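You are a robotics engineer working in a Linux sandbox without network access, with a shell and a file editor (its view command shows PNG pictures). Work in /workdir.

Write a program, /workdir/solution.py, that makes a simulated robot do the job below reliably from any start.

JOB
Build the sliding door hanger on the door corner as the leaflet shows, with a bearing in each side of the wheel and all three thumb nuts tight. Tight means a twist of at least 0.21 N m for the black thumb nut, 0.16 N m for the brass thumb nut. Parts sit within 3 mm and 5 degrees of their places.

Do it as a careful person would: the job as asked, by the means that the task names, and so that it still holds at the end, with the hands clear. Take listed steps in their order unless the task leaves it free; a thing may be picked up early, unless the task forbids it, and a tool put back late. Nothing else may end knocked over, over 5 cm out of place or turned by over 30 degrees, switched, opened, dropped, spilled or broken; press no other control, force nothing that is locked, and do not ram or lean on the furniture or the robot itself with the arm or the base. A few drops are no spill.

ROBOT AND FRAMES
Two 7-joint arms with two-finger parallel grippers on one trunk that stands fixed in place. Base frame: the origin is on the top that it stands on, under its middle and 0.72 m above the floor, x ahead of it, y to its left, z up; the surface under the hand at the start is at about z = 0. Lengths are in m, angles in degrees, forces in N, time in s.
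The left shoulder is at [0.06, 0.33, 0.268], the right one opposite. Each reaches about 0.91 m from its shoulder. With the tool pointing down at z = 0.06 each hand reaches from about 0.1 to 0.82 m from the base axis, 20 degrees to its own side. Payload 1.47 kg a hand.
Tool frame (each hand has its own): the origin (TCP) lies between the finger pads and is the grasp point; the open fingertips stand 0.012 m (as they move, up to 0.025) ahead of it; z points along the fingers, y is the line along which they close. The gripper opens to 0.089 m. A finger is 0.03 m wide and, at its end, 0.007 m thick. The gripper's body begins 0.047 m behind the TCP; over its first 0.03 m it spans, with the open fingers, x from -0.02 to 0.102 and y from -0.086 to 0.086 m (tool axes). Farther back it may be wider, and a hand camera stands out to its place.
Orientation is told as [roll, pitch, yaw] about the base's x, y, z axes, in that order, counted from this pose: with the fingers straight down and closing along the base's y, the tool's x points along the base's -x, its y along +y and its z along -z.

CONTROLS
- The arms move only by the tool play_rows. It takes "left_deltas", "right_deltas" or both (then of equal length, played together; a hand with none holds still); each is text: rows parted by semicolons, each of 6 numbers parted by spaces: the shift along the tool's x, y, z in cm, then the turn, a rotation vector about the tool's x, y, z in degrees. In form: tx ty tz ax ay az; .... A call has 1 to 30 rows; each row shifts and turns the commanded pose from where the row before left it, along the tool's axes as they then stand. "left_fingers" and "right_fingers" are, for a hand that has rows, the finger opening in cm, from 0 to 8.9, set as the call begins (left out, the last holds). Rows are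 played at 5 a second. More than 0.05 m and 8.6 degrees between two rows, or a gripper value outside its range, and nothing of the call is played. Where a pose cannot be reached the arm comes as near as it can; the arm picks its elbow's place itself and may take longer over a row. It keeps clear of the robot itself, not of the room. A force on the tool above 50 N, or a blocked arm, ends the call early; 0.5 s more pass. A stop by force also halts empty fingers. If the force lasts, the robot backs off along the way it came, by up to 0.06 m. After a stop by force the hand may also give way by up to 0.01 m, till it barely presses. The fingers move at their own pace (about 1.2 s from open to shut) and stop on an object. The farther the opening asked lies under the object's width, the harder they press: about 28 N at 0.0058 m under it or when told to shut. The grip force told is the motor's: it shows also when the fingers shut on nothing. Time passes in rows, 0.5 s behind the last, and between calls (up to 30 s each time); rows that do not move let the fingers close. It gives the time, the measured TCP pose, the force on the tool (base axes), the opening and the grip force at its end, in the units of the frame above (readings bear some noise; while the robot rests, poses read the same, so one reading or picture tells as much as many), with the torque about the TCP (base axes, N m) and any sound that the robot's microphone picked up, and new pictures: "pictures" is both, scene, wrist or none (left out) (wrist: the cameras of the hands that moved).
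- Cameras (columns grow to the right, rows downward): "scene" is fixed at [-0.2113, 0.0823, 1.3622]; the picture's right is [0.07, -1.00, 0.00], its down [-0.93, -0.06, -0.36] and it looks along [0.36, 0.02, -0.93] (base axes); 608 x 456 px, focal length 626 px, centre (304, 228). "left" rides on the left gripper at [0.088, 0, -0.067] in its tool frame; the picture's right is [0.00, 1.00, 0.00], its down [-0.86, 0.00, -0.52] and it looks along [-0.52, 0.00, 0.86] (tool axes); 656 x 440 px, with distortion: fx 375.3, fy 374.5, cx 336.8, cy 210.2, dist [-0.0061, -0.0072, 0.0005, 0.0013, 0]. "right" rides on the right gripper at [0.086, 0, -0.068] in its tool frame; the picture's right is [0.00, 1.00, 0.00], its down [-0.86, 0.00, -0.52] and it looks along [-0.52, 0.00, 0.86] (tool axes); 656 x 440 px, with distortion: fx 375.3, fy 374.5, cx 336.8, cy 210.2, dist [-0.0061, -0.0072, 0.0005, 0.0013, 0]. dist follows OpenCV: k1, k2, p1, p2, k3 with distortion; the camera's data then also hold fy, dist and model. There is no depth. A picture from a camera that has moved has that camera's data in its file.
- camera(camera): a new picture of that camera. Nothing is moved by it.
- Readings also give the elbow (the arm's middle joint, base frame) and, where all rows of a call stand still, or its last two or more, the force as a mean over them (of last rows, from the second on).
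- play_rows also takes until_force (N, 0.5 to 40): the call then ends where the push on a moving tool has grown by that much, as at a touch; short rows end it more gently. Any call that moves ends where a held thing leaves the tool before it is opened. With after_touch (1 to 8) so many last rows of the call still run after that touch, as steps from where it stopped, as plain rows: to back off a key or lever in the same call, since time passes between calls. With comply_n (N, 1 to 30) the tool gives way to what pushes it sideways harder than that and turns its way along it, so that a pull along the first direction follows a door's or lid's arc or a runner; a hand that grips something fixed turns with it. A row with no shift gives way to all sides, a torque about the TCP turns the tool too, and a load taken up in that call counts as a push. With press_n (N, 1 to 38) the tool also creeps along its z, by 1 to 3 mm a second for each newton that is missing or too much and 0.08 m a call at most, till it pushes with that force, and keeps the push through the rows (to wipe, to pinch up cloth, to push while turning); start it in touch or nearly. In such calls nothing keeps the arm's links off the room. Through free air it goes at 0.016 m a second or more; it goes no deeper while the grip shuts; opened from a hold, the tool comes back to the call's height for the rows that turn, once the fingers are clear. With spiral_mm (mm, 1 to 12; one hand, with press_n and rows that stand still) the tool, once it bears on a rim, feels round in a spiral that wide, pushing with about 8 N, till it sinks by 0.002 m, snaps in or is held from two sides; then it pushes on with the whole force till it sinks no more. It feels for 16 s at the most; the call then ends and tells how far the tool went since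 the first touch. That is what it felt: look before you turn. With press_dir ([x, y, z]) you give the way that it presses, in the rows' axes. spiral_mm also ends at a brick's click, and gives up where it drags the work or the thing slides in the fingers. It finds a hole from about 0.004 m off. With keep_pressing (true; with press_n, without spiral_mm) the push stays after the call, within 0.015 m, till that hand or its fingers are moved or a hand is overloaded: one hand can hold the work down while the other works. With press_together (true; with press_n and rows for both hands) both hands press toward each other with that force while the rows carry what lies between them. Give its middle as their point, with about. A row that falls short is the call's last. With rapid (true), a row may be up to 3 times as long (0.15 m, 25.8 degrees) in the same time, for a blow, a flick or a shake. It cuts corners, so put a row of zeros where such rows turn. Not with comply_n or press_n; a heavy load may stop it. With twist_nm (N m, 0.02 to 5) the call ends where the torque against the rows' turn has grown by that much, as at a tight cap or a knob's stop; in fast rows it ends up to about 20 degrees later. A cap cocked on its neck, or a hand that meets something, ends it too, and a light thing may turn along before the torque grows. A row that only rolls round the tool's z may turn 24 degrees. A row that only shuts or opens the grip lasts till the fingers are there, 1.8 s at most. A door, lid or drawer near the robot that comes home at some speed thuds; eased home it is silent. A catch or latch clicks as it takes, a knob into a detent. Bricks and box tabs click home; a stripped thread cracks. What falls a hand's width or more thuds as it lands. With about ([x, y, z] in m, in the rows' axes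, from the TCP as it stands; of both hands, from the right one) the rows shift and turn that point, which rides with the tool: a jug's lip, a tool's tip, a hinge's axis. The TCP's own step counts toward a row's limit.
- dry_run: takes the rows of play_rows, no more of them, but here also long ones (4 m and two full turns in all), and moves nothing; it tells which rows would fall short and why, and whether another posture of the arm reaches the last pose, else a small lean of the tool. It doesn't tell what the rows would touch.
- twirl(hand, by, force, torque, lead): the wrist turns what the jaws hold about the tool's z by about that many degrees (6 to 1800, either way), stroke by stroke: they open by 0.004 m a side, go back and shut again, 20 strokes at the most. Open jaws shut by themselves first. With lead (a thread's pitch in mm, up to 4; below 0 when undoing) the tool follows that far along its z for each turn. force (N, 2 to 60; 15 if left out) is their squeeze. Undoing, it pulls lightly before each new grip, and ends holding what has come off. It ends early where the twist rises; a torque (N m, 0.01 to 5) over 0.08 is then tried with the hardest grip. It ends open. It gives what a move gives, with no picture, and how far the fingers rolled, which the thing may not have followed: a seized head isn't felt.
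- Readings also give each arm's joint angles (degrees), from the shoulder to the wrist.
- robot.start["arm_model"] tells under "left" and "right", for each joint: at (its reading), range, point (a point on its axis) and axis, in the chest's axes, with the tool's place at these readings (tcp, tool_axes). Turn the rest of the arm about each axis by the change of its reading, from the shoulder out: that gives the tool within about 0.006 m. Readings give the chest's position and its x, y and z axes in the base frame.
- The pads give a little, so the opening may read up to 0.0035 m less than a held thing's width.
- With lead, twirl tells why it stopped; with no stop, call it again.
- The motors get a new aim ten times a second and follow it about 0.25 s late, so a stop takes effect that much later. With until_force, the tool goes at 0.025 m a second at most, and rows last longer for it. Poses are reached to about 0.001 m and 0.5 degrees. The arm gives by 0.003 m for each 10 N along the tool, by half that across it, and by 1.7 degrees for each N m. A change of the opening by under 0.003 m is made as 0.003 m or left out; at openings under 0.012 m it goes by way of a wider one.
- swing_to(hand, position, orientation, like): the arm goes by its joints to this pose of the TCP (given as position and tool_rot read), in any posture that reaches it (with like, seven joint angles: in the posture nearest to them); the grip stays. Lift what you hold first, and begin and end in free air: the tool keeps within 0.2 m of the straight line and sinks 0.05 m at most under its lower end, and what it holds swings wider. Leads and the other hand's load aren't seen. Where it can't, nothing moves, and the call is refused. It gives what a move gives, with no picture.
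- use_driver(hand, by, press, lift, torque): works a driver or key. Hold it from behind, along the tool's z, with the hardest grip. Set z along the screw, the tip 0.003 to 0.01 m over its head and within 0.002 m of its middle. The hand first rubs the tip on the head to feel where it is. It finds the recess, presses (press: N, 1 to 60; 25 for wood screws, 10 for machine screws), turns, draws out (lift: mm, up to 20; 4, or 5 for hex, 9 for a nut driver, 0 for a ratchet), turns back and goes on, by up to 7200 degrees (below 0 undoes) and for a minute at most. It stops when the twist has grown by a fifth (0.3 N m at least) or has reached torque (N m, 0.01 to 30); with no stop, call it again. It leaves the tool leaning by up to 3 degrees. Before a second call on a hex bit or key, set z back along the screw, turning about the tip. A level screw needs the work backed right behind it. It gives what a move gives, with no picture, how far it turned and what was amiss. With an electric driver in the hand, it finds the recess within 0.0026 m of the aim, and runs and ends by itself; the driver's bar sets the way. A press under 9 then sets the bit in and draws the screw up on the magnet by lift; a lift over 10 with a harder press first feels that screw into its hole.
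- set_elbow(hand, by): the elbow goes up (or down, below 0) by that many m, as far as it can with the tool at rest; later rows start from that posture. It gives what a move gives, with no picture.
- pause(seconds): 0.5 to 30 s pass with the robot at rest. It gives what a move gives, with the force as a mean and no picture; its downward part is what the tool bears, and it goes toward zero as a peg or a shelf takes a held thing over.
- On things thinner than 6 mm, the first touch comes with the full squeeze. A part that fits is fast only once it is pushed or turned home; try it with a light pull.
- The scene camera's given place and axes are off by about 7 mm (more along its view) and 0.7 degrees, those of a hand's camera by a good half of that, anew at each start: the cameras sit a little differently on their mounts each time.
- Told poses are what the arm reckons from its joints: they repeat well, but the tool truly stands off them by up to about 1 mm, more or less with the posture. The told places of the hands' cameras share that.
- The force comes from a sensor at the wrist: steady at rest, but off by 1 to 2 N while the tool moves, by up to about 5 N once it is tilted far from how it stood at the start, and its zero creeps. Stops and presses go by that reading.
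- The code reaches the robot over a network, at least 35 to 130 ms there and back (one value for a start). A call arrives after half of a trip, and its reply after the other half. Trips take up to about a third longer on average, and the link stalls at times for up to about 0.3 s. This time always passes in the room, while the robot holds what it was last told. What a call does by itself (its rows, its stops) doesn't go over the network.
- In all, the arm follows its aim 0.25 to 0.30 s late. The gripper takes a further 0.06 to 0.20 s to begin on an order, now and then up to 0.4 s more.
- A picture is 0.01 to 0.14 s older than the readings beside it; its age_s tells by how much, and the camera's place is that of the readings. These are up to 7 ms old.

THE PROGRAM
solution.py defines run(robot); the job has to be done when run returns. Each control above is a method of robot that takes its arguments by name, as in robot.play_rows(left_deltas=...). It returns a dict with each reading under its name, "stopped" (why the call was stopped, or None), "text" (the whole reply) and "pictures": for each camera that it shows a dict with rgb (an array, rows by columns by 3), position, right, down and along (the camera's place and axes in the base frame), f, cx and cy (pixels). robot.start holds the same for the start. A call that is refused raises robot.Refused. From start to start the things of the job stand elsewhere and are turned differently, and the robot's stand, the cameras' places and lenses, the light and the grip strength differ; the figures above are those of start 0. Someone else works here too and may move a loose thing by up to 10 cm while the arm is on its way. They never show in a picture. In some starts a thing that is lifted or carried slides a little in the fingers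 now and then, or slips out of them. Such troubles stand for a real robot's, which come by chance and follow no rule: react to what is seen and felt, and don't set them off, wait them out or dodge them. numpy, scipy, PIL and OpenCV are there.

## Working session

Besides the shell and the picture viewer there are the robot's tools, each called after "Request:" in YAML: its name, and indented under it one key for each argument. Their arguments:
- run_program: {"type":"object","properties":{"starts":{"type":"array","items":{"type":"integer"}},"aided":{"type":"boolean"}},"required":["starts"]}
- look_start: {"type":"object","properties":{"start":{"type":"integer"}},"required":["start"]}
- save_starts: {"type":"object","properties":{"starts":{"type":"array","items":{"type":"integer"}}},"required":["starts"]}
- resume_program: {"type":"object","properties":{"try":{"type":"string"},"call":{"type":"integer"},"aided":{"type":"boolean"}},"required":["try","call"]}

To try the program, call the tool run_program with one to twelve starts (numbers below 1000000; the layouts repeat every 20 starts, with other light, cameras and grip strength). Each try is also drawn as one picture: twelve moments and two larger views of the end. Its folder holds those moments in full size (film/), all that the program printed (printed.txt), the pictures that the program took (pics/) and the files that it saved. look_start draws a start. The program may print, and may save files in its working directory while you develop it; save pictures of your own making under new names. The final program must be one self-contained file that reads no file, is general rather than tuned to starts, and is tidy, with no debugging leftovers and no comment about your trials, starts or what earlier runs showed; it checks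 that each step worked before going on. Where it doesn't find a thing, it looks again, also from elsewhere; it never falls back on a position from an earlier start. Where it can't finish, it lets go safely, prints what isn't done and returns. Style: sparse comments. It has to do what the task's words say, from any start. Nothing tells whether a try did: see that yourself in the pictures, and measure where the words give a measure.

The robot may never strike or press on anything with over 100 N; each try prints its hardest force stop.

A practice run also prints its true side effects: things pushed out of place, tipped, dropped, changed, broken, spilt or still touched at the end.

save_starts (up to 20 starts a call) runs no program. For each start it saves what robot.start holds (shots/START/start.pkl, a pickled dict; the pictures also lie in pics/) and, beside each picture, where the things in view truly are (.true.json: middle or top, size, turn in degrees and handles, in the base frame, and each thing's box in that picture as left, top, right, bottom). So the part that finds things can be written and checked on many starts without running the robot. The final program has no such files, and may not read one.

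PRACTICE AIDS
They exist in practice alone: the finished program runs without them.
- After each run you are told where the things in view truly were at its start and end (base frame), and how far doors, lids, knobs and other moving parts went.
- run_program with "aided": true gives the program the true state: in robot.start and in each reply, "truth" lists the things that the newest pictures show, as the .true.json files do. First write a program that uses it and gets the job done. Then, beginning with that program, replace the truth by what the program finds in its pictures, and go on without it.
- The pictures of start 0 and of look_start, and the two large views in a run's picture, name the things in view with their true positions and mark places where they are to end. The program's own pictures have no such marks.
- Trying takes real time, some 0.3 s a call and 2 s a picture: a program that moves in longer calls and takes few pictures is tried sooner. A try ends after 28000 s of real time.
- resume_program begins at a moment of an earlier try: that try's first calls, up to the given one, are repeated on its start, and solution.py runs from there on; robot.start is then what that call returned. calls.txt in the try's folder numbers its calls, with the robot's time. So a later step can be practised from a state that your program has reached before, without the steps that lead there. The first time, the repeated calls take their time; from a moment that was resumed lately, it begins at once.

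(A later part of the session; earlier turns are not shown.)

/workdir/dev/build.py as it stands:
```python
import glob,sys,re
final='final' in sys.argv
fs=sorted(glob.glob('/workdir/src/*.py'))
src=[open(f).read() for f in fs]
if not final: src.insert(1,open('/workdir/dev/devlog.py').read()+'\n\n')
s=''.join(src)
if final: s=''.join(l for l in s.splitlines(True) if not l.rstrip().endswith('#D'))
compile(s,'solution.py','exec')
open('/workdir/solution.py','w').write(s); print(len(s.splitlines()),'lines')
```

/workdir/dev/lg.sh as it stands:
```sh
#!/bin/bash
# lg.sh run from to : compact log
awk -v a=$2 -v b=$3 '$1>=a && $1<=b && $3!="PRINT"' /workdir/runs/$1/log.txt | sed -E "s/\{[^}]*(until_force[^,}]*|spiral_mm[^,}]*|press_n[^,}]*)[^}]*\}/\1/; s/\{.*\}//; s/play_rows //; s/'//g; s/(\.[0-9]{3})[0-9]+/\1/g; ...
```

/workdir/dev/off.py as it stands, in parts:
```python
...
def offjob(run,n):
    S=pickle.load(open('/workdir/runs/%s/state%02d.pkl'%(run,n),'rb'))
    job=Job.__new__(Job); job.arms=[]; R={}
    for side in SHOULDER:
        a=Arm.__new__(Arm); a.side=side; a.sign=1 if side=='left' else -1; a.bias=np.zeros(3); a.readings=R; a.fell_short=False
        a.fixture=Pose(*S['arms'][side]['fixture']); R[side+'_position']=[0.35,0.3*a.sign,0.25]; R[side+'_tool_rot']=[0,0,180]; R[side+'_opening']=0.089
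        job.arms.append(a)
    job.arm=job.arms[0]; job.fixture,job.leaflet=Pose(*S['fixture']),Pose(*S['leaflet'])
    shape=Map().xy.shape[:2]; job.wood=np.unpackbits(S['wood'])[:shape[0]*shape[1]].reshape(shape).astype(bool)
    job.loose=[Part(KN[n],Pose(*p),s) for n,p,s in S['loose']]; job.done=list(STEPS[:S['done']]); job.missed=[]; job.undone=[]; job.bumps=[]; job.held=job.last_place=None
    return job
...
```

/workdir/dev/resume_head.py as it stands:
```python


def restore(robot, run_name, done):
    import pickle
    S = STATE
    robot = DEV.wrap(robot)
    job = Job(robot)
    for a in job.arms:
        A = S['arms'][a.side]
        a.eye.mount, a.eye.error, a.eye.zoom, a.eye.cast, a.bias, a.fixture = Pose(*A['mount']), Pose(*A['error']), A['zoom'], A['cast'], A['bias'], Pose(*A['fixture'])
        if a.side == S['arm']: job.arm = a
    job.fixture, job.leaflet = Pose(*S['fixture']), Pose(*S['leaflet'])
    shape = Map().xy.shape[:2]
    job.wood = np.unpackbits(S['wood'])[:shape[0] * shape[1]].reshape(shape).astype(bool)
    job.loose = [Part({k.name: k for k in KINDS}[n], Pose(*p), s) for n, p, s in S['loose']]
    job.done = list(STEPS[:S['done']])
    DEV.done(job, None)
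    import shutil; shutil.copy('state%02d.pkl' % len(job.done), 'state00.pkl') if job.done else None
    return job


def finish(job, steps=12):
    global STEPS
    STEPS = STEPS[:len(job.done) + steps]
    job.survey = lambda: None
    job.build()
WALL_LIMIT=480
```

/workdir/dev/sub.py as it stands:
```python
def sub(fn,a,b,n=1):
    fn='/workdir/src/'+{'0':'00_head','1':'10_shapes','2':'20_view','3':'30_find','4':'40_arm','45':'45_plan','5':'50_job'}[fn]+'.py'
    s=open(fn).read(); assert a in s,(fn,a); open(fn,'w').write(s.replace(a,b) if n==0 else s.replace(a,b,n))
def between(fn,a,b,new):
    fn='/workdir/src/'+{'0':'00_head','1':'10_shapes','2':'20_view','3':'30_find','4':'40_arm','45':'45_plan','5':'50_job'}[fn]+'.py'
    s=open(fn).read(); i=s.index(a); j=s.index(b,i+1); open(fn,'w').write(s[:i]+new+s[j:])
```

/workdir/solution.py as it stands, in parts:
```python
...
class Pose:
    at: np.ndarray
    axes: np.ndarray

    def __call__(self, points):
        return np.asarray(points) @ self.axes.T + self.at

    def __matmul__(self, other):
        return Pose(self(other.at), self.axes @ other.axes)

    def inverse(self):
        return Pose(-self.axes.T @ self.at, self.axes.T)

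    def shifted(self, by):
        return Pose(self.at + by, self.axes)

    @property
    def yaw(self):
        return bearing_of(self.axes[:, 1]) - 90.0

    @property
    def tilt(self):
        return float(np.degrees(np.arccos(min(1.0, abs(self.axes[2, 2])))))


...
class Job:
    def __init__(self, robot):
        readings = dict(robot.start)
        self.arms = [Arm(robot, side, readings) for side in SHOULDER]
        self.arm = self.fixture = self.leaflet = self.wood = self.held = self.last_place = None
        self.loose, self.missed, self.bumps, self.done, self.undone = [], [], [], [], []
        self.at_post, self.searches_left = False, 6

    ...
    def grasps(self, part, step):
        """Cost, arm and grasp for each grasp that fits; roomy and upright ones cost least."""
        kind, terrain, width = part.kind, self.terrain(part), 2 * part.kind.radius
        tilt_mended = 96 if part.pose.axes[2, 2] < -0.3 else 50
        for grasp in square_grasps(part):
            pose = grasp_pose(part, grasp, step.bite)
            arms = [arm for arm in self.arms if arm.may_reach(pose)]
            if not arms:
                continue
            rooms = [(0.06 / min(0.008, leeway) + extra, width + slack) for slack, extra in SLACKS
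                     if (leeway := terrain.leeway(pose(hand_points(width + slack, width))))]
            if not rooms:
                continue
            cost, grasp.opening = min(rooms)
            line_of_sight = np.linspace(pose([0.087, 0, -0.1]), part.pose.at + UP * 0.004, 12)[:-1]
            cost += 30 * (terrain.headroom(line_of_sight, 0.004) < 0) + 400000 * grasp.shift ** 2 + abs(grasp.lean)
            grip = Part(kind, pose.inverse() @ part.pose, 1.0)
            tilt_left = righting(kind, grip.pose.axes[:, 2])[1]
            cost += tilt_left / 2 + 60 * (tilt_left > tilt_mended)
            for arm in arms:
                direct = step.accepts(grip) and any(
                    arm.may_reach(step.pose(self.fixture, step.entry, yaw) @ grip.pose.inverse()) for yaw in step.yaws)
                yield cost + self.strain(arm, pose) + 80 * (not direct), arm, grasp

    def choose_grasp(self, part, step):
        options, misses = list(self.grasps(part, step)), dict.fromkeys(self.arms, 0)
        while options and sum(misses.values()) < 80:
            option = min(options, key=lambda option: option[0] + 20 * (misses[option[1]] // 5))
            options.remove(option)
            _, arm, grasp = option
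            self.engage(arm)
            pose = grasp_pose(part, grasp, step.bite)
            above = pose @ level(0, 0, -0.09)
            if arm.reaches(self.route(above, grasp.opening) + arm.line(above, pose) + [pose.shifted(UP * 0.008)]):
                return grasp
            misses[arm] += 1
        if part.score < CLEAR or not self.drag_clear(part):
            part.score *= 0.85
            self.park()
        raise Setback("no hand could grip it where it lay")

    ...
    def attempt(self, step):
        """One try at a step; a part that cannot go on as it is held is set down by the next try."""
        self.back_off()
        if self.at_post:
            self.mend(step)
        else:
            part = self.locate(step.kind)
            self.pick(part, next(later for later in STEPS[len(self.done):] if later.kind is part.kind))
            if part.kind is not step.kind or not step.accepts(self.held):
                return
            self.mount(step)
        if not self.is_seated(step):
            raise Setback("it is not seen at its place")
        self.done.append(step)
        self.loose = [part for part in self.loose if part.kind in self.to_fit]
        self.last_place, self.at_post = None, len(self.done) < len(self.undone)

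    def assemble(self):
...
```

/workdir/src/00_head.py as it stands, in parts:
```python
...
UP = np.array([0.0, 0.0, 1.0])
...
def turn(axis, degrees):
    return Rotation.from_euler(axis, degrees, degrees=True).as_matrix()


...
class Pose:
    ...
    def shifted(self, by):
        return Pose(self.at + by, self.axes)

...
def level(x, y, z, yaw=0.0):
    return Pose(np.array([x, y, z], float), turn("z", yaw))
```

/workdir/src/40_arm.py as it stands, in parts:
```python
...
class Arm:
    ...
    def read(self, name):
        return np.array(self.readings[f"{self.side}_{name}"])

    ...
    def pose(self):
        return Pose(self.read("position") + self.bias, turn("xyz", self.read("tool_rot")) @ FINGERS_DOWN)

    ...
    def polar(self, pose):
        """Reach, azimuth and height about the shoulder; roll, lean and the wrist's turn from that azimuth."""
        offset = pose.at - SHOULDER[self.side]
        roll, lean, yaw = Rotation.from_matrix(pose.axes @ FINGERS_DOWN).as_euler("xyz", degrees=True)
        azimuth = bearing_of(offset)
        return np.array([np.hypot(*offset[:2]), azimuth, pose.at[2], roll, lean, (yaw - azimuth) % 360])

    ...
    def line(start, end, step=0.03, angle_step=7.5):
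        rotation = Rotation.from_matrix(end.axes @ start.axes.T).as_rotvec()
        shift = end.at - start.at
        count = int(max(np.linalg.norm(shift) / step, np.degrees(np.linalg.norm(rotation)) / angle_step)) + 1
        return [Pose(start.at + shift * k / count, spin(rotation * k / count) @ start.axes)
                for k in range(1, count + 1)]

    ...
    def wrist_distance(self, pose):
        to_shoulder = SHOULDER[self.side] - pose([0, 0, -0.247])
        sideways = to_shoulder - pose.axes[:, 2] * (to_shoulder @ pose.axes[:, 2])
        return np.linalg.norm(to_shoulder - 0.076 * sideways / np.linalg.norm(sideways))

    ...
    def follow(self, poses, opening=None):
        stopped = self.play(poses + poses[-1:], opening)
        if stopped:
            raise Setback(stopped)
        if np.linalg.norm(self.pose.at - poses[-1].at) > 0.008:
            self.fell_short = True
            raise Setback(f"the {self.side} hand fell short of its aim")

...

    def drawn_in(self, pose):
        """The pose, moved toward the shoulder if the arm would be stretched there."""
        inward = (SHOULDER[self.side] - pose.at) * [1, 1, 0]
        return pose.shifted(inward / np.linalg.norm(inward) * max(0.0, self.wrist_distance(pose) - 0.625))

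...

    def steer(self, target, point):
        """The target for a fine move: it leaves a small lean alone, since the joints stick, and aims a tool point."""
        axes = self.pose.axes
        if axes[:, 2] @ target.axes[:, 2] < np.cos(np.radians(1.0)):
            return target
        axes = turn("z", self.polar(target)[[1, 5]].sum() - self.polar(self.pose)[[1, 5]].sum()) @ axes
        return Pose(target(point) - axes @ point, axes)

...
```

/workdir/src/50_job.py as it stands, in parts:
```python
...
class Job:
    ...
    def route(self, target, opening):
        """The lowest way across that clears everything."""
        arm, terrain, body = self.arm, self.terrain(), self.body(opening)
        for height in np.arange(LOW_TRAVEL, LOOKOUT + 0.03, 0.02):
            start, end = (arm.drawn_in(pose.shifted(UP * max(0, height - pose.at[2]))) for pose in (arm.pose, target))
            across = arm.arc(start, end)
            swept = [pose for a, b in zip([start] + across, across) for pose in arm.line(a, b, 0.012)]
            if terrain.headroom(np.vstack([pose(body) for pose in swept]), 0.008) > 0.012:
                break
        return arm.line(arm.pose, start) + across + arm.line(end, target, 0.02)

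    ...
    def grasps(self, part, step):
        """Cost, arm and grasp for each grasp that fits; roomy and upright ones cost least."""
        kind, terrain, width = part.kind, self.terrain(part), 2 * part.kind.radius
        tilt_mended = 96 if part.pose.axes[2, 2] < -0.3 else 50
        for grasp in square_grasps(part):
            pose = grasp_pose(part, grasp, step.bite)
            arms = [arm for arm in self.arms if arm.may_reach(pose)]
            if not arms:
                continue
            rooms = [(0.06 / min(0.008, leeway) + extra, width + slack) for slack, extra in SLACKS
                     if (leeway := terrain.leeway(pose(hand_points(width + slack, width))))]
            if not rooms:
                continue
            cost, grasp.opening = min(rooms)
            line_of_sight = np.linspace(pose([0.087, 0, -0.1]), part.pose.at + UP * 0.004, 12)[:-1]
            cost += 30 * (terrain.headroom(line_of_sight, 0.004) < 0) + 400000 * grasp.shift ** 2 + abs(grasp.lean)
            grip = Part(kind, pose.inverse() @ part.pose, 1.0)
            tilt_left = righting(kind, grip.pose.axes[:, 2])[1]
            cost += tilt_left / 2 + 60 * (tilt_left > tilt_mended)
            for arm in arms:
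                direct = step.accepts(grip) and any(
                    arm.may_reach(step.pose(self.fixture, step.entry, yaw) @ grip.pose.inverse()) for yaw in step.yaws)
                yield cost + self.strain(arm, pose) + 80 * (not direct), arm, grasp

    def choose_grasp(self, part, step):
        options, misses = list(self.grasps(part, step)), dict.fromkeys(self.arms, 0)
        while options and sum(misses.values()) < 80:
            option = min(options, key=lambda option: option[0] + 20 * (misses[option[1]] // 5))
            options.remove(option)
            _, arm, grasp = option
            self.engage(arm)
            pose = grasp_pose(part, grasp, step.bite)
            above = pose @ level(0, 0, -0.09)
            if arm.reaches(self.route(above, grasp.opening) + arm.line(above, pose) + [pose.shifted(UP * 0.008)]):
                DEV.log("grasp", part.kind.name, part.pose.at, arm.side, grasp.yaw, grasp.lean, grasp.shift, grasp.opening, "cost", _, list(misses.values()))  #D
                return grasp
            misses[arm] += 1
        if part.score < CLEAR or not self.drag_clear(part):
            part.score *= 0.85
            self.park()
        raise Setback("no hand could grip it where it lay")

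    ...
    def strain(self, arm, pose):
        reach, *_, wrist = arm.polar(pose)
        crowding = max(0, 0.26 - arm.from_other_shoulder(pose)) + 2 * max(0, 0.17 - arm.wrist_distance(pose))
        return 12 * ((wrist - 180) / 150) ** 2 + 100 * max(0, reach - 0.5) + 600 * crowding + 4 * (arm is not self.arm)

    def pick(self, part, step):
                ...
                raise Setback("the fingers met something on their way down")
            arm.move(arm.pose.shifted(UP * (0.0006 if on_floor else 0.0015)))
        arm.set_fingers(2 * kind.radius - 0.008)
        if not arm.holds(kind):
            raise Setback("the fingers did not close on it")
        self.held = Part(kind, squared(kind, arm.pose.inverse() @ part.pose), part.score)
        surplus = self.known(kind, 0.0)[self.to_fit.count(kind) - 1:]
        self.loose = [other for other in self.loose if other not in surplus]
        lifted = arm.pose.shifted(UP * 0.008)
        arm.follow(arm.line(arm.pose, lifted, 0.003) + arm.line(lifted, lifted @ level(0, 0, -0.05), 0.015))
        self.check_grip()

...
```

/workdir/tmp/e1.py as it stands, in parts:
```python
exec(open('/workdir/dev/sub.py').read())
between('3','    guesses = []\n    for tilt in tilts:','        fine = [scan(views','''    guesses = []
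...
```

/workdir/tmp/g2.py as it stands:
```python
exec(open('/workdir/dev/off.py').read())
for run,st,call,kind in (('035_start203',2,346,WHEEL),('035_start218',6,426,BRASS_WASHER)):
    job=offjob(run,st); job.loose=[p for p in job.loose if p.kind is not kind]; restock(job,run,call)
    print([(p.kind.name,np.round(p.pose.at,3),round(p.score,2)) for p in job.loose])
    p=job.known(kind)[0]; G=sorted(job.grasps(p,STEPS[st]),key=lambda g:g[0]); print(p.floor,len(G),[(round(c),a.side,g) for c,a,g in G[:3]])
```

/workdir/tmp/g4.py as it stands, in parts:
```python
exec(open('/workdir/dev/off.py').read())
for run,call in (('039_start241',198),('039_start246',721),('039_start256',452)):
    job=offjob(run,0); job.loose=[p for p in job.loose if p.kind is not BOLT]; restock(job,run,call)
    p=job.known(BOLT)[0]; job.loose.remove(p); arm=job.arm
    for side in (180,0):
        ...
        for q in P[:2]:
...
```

View /workdir/tmp/a.png

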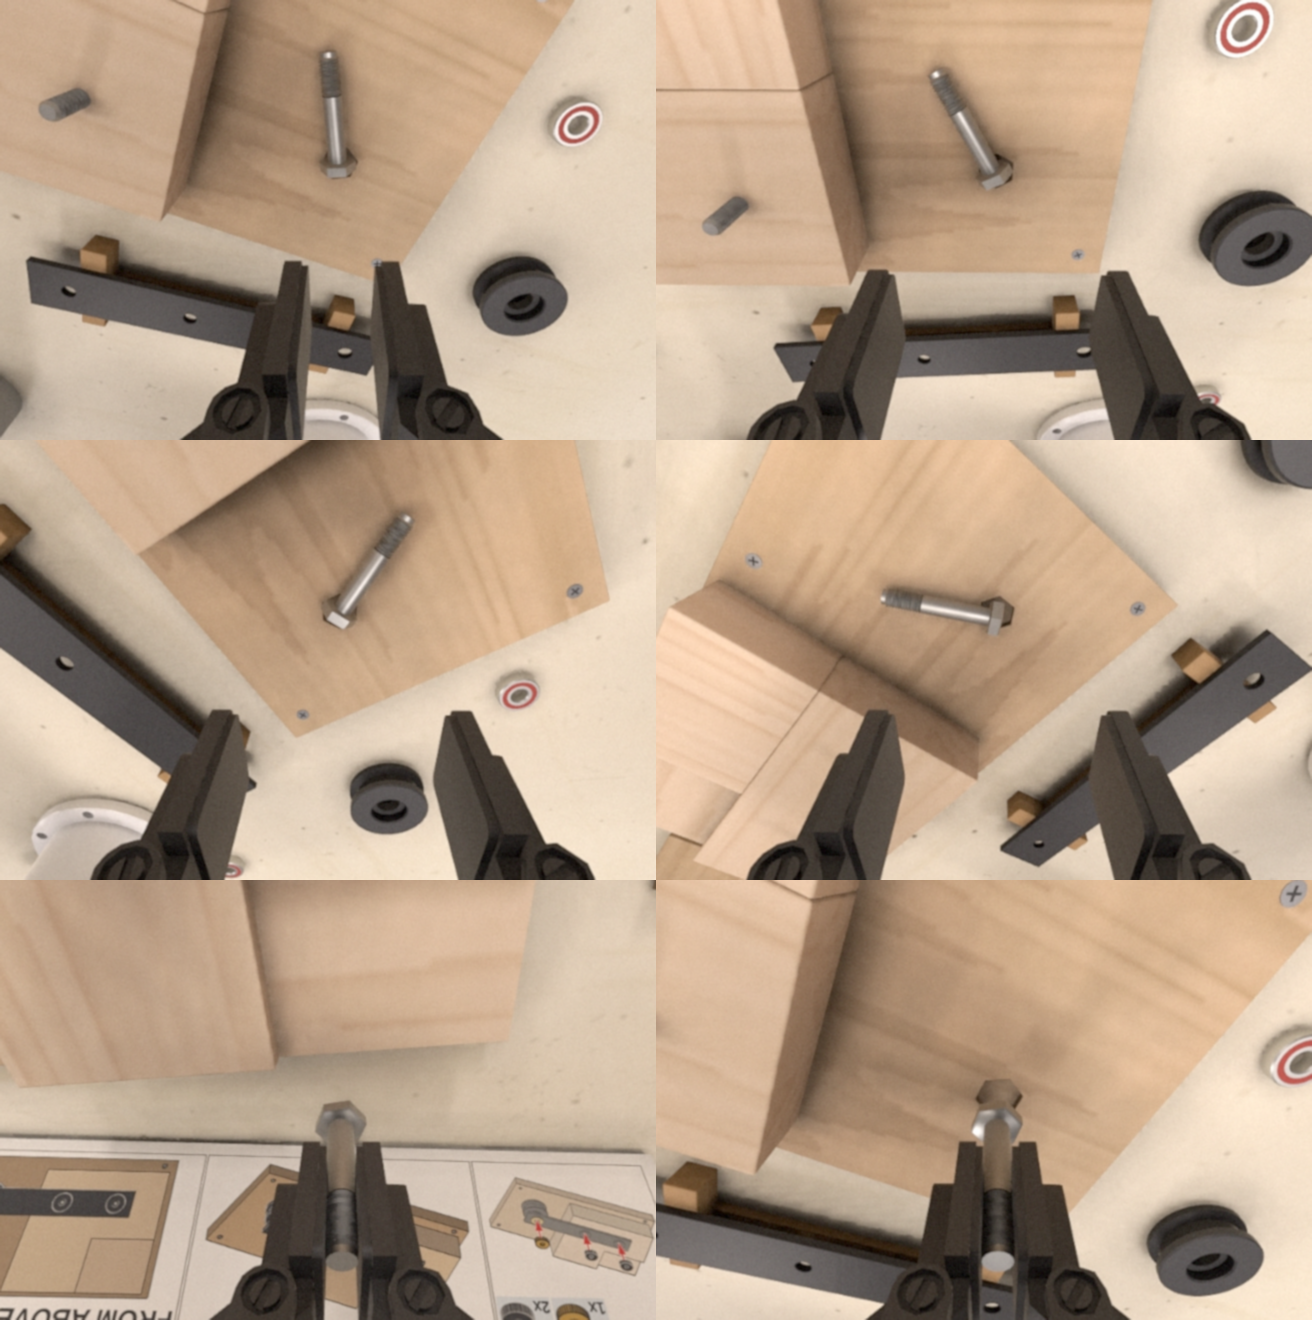

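```bash
cd /workdir; python - <<'E'
exec(open('/workdir/dev/sub.py').read())
between('4','    def drawn_in(self, pose):','    def steer(self','''    def eased(self, pose, nearest=0.0, farthest=0.625):
        """The pose, moved toward the shoulder if the arm would be stretched there, or away if folded."""
        distance = self.wrist_distance(pose)
        return pose.shifted(turn("z", self.polar(pose)[1])[:, 0] * (np.clip(distance, nearest, farthest) - distance))

    def rise(self, height):
        """Draw back along the fingers, then straight up to this height; a stuck arm also leaves its limit."""
        if self.pose.at[2] < height - 0.002:
            back = min(0.05, (height - self.pose.at[2]) / max(0.5, -self.pose.axes[2, 2]))
            clear = self.pose @ level(0, 0, -back)
            if self.fell_short:
                clear = self.eased(clear, 0.21, 0.6)
            top = self.eased(clear.shifted(UP * (height - clear.at[2])))
            self.follow(self.line(self.pose, clear) + self.line(clear, top))

    def lift(self, pose, part):
        """Poses that take a part off its floor and draw it back; off the bare table a folded arm lifts outward."""
        lifted = self.eased(pose.shifted(UP * 0.008), 0.175 * (part.floor == 0), 1.0)
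        return self.line(pose, lifted, 0.003) + self.line(lifted, lifted @ level(0, 0, -0.05), 0.015)

''')
sub('5','arm.drawn_in(','arm.eased(')
sub('5','+ arm.line(above, pose) + [pose.shifted(UP * 0.008)]):','+ arm.line(above, pose) + arm.lift(pose, part)[::3]):')
sub('5','''        lifted = arm.pose.shifted(UP * 0.008)
        arm.follow(arm.line(arm.pose, lifted, 0.003) + arm.line(lifted, lifted @ level(0, 0, -0.05), 0.015))
''','''        arm.follow(arm.lift(arm.pose, part))
''')
sub('5','''                yield cost + self.strain(arm, pose) + 80 * (not direct), arm, grasp
''','''                repeats = sum(other is arm and np.linalg.norm(tried(TOOL_CORNERS) - pose(TOOL_CORNERS)) < 0.03
                              for other, tried in self.tried)
                yield cost + self.strain(arm, pose) + 80 * (not direct) + 30 * repeats, arm, grasp
''')
E
grep -n "drawn_in" src/*; grep -n "def reaches" -A10 src/40_arm.py
```

```text
123:    def reaches(self, poses):
124-        """Whether a dry run along these poses keeps up with all of them."""
125-        stride = len(poses) // 29 + 1
126-        try:
127-            reply = self.robot.dry_run(**self.rows(poses[::-stride][::-1]))
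128-        except self.robot.Refused:
129-            return False
130-        DEV.log("dry", self.side, poses[-1].at, self.polar(poses[-1])[3:], reply["text"][:110])  #D
131-        return "would fall short" not in reply["text"]
132-
133-    def follow(self, poses, opening=None):
```

```bash
cd /workdir; python - <<'E'
exec(open('/workdir/dev/sub.py').read())
sub('4','''        """Poses that take a part off its floor and draw it back; off the bare table a folded arm lifts outward."""
        lifted = self.eased(pose.shifted(UP * 0.008), 0.175 * (part.floor == 0), 1.0)
''','''        """Poses that raise a part and draw it back; off the bare table, a folded arm lifts slantwise."""
        lifted = pose.shifted(UP * 0.008)
        if part.floor == 0 and pose.tilt > 5:
            lifted = self.eased(lifted, 0.172, 1.0)
''')
sub('5','''                repeats = sum(other is arm and np.linalg.norm(tried(TOOL_CORNERS) - pose(TOOL_CORNERS)) < 0.03
                              for other, tried in self.tried)
''','''                repeats = sum(other is arm and pose.is_near(tried) for other, tried in self.tried)
''')
sub('0','''    @property
    def yaw(self):''','''    def is_near(self, other):
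        return np.linalg.norm(self.at - other.at) < 0.02 and np.linalg.norm(self.axes - other.axes) < 0.3

    @property
    def yaw(self):''')
sub('5','''        self.loose, self.missed, self.bumps, self.done, self.undone = [], [], [], [], []
''','''        self.loose, self.missed, self.tried, self.bumps, self.done, self.undone = [], [], [], [], [], []
''')
sub('5','''                return grasp
            misses[arm] += 1
''','''                self.tried.append((arm, pose))
                return grasp
            misses[arm] += 1
''')
sub('5','''        self.last_place, self.at_post = None, len(self.done) < len(self.undone)
''','''        self.last_place, self.tried, self.at_post = None, [], len(self.done) < len(self.undone)
''')
sub('5','''"""Cost, arm and grasp for each grasp that fits; roomy and upright ones cost least."""''','''"""Cost, arm and grasp for each grasp that fits; roomy, upright and untried ones cost least."""''')
E
sed -i 's/job.missed=\[\];/job.missed=[]; job.tried=[];/' dev/off.py; grep -n "missed" dev/resume_head.py; python dev/build.py final;  awk 'length>120{print FILENAME": "FNR": "length}' solution.py; python tmp/g2.py | cut -c1-150; python tmp/g4.py | head -3; for s in 262 268; do dev/lg.sh 040_start$s 0 0 >/dev/null; done; dev/lg.sh 040_start268 185 262 0 170 | grep -vE " (confirm|held|dry) " | cut -c1-170 | head -70
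```

```text
1775 lines
[('black thumb nut', array([0.18, 0.28, 0.01]), np.float64(0.84)), ('spacer', array([ 0.4 , -0.41,  0.01]), np.float64(0.83)), ('brass thumb nut', arr
0.022861023470023244 983 [(8, 'right', Grasp(yaw=215, lean=0, shift=0.0, opening=0.07200000000000001)), (8, 'right', Grasp(yaw=220, lean=0, shift=0.0,
[('brass washer', array([ 0.36, -0.17,  0.06]), np.float64(0.8)), ('black thumb nut', array([0.53, 0.17, 0.01]), np.float64(0.69)), ('black washer', a
0.057999999999999996 1035 [(8, 'right', Grasp(yaw=210, lean=0, shift=0.0, opening=0.0437)), (8, 'right', Grasp(yaw=205, lean=0, shift=0.0, opening=0.0
039_start241 3 92 653 0.29
   [ 0.32 -0.38  0.01] [ 1.   -0.   -0.03] [(119, 'right', -30), (122, 'right', -34), (194, 'right', 0)]
   [ 0.44 -0.36  0.01] [ 1.   -0.   -0.03] [(119, 'right', -30), (122, 'right', -34), (194, 'right', 0)]
186 322 cmd r [0.219 -0.006 0.072] [0.2 0.0 -73.5] F [-0.1 -0.1 0.0] o 0.053 0.100 j [38 -4 27 151 3 33 -45] 
188 324 cmd r [0.220 -0.008 0.052] [-0.3 0.1 -74.1] F [-0.1 0.0 -0.1] o 0.053 0.100 j [37 0 26 151 1 29 -43] 
189 326 cmd r until_force: 4 [0.221 -0.008 0.043] [-0.3 0.1 -73.6] F [0.1 -0.1 0.0] o 0.053 0.000 j [37 1 26 152 -1 27 -43] 
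190 328 cmd r [0.221 -0.008 0.043] [-0.3 0.1 -73.6] F [-0.1 -0.2 0.1] o 0.040 27.4 j [37 1 26 152 -1 27 -43] 
191 330 cmd r [0.221 -0.007 0.101] [-0.3 0.1 -73.6] F [0.0 -0.2 -3.8] o 0.040 27.7 j [38 -9 26 149 7 40 -48] 
194 334 cmd r [0.401 0.023 0.134] [0.0 0.0 -89.8] F [0.1 0.0 -0.1] o 0.032 0.100 j [28 11 18 120 -4 49 -41] 
195 338 cmd r [0.401 0.039 0.142] [0.0 -0.1 180.0] F [0.0 -0.2 0.0] o 0.013 0.200 j [37 12 11 117 -3 51 49] 
196 345 cmd r until_force: 5 [0.400 0.040 0.082] [0.0 -0.1 -180.0] F [0.0 -0.1 0.2] o 0.013 0.000 j [38 18 10 120 -4 42 50] 
197 346 cmd r until_force: 5 [0.400 0.039 0.081] [0.0 -0.1 -180.0] F [0.0 -0.1 0.4] o 0.013 0.200 j [38 18 10 120 -4 42 50] 
198 347 cmd r [0.400 0.039 0.081] [0.0 -0.1 -180.0] F [0.0 -0.1 0.4] o 0.023 0.100 j [38 18 10 120 -4 42 50] 
199 349 cmd r [0.400 0.040 0.156] [-0.1 -0.1 -180.0] F [0.0 -0.3 0.0] o 0.023 0.000 j [37 11 11 116 -2 53 49] 
200 349 seated strap v200 score 0.12 moved [0.0 0.2 0.2] tilt 0.0 
201 351 cmd r [0.400 0.023 0.135] [0.1 0.2 -180.0] F [0.0 0.0 0.0] o 0.059 0.100 j [36 10 10 120 -3 49 48] 
202 351 seated strap v202 score 0.15 moved [0.2 0.0 0.7] tilt 0.0 
203 354 cmd r [0.400 0.023 0.135] [0.0 -0.1 -120.2] F [0.1 0.0 -0.2] o 0.059 0.000 j [30 11 16 120 -4 49 -11] 
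204 354 seated strap v204 score 0.17 moved [0.8 0.3 0.8] tilt 0.0 
205 359 cmd r [0.400 0.023 0.135] [0.0 -0.2 130.3] F [0.2 -0.2 -0.1] o 0.059 0.000 j [39 10 7 120 -1 49 97] 
206 359 seated strap v206 score 0.20 moved [-0.1 -0.4 -2.9] tilt 0.0 
206 359 SETBACK strap it is not seen at its place
207 362 cmd r [0.401 0.022 0.250] [-0.1 0.2 125.9] F [0.0 0.0 -0.1] o 0.088 0.000 j [39 3 7 110 -1 67 101] 
209 364 cmd r [0.401 0.023 0.250] [-0.2 0.2 -134.1] F [0.0 -0.1 -0.1] o 0.088 0.000 j [36 3 11 110 0 67 0] 
211 365 cmd r [0.400 0.023 0.249] [-0.2 0.3 -33.8] F [0.1 0.1 0.0] o 0.088 0.100 j [32 4 14 109 -1 68 -100] 
212 365 stock [(black thumb nut [0.277 0.209 0.006] 0 0.76) (strap [0.308 0.022 0.002] 1 0.71) (brass thumb nut [0.191 0.232 0.006] 0 0.55) (brass washer [0.36 0.27 0.024
213 375 cmd r [0.385 -0.559 0.251] [0.0 0.0 144.7] F [0.3 0.0 -0.1] o 0.088 0.000 j [-9 -16 -24 128 -7 67 6] 
214 376 cmd r swing_to [0.388 -0.559 0.250] [0.0 0.0 144.8] F [0.2 0.0 0.1] o 0.088 0.100 j [-34 -14 -1 128 0 66 0] 
216 384 cmd l [0.307 0.022 0.035] [0.0 0.0 30.0] F [0.2 -0.1 -0.3] o 0.000 21.8 j [20 9 30 144 -10 28 -92] 
217 385 cmd l [0.308 0.022 0.036] [-0.1 0.0 30.0] F [0.2 -0.2 -0.3] o 0.000 22.7 j [20 9 30 144 -10 28 -92] 
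218 388 cmd l until_force: 3 [0.308 0.022 0.029] [-0.1 -0.1 30.0] F [0.1 0.0 0.4] o 0.000 21.9 j [20 10 29 144 -12 27 -90] STOP  11 : the force on the tool changed by as 
219 389 cmd l press_n: 7 [0.306 0.027 0.029] [-0.2 -0.1 30.1] F [1.7 -1.9 7.0] o 0.000 21.6 j [20 10 29 146 -11 26 -91] 
220 390 cmd l press_n: 7 [0.302 0.034 0.029] [-0.2 0.0 30.0] F [0.9 -3.1 6.9] o 0.000 22.1 j [19 8 30 147 -10 26 -92] 
221 391 cmd l press_n: 7 [0.297 0.042 0.029] [-0.1 -0.1 30.0] F [0.7 -0.7 8.5] o 0.000 22.2 j [19 7 30 149 -8 25 -93] 
222 392 cmd l press_n: 7 [0.293 0.049 0.029] [-0.1 -0.1 30.0] F [1.1 -1.6 8.2] o 0.000 22.1 j [18 6 31 151 -7 24 -95] 
223 394 cmd l press_n: 7 [0.289 0.057 0.029] [0.0 0.0 30.0] F [0.6 -1.2 6.5] o 0.000 22.1 j [18 4 31 152 -5 24 -96] 
224 395 cmd l press_n: 7 [0.284 0.064 0.029] [0.0 -0.1 30.0] F [0.8 -0.5 6.6] o 0.000 21.9 j [18 2 32 154 -3 24 -98] 
224 395 SETBACK strap no hand could grip it where it lay
225 396 cmd l [0.283 0.065 0.131] [0.0 -0.1 30.1] F [0.1 -0.2 -0.4] o 0.000 22.0 j [21 -18 29 150 12 46 -109] 
226 400 cmd l [0.284 0.064 0.249] [0.2 0.0 30.1] F [0.0 -0.2 -0.2] o 0.088 0.100 j [22 -27 24 137 11 69 -110] 
228 402 cmd l [0.284 0.064 0.249] [0.3 0.0 130.2] F [0.3 -0.2 -0.2] o 0.088 0.100 j [0 -34 41 136 23 72 -21] 
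230 403 cmd l [0.284 0.064 0.249] [0.2 0.1 -129.8] F [0.1 -0.2 -0.2] o 0.088 0.100 j [-21 -50 54 134 38 82 65] 
231 403 stock [(black thumb nut [0.277 0.209 0.006] 0 0.78) (brass thumb nut [0.191 0.232 0.006] 0 0.77) (strap [0.285 0.064 0.002] 0 0.75) (brass washer [0.36 0.27 0.024
232 403 grasp strap [0.285 0.063 0.002] left 90.8 0 0.000 0.054 cost 15.8 [0 0]
233 412 cmd l [0.284 0.063 0.114] [0.2 0.1 91.1] F [0.1 -0.1 -0.2] o 0.053 0.000 j [2 -19 49 150 21 44 -55] 
235 414 cmd l [0.285 0.064 0.053] [-0.3 0.0 90.6] F [0.0 -0.3 -0.3] o 0.053 0.200 j [-5 -5 56 154 8 29 -45] 
237 416 cmd l [0.284 0.063 0.034] [0.3 0.0 90.6] F [0.2 -0.1 -0.2] o 0.053 0.100 j [-7 2 56 154 -4 25 -37] 
238 418 cmd l until_force: 4 [0.284 0.064 0.024] [0.2 0.0 91.1] F [0.2 -0.2 -0.3] o 0.053 0.100 j [-6 6 53 154 -11 23 -32] 
239 420 cmd l [0.284 0.064 0.024] [0.2 0.0 91.1] F [-0.2 -1.0 -0.3] o 0.040 22.0 j [-6 6 53 154 -11 23 -32] 
240 422 cmd l [0.284 0.064 0.082] [0.2 0.0 91.1] F [0.1 -0.2 -4.1] o 0.040 22.1 j [-2 -13 53 152 17 37 -52] 
242 425 cmd l [0.400 0.022 0.113] [0.1 -0.1 90.0] F [0.1 -0.5 -3.8] o 0.040 21.9 j [-9 12 52 128 -13 45 -38] 
244 428 cmd l [0.400 0.023 0.101] [0.2 -0.1 90.0] F [-0.1 -0.2 -3.8] o 0.040 22.3 j [-8 14 50 129 -15 44 -37] 
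245 431 cmd l until_force: 3 [0.400 0.023 0.091] [0.2 -0.1 90.0] F [0.1 -0.2 -3.6] o 0.040 22.3 j [-7 15 50 129 -17 42 -36] 
245 431 entry strap 0 under -0.007 off [0.000 0.000]
246 435 cmd l until_force: 4 [0.400 0.023 0.077] [-0.2 -0.1 90.5] F [-0.1 0.0 -2.9] o 0.040 22.9 j [-5 17 48 130 -20 40 -33] STOP  17 : the force on the tool changed by a
246 435 lower strap short 0.000 off [0.000 -0.000]
247 437 cmd l [0.400 0.023 0.077] [-0.3 -0.1 90.5] F [0.0 0.0 -0.3] o 0.049 0.100 j [-5 17 48 130 -20 40 -33] 
248 439 cmd l [0.400 0.023 0.152] [-0.3 -0.1 90.5] F [0.4 -0.2 -0.4] o 0.049 0.000 j [-10 5 53 126 -6 50 -43] 
249 439 seated strap v249 score 0.69 moved [0.5 -0.4 -0.5] tilt 0.0 
249 439 DONE 6 strap real 772
250 439 grasp brass washer [0.359 0.270 0.024] left 170 0 0.000 0.043 cost 7.5 [0 0]
251 444 cmd l [0.360 0.270 0.134] [0.2 0.0 169.9] F [0.0 -0.2 -0.3] o 0.043 0.100 j [-24 -30 35 156 22 51 -16] 
253 446 cmd l [0.359 0.270 0.075] [0.2 0.0 169.8] F [0.0 -0.1 -0.1] o 0.043 0.000 j [-25 -19 40 161 21 36 -14] 
255 448 cmd l [0.359 0.270 0.055] [-0.3 -0.1 170.3] F [0.2 -0.2 -0.1] o 0.043 0.000 j [-27 -14 42 161 18 30 -11] 
256 450 cmd l until_force: 4 [0.359 0.269 0.046] [-0.3 -0.1 169.8] F [-0.2 -0.4 -0.1] o 0.043 0.000 j [-28 -11 43 162 16 28 -10] 
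257 452 cmd l [0.359 0.269 0.046] [-0.3 -0.1 169.8] F [-0.1 -0.1 0.1] o 0.029 27.1 j [-28 -11 43 162 16 28 -10] 
258 454 cmd l [0.359 0.269 0.103] [-0.3 -0.1 169.8] F [0.2 -0.3 -0.7] o 0.029 27.0 j [-25 -25 39 159 22 43 -15] 
261 458 cmd l [0.420 0.007 0.134] [0.0 -0.2 169.9] F [0.1 -0.2 -0.2] o 0.021 0.100 j [-14 18 59 121 -19 51 46] 
262 464 cmd l [0.420 0.006 0.250] [0.4 0.0 38.3] F [0.1 -0.3 -0.3] o 0.088 0.100 j [-36 32 93 109 -33 76 -75] 
```

```bash
cd /workdir; python dev/build.py
```

```text
1851 lines
```

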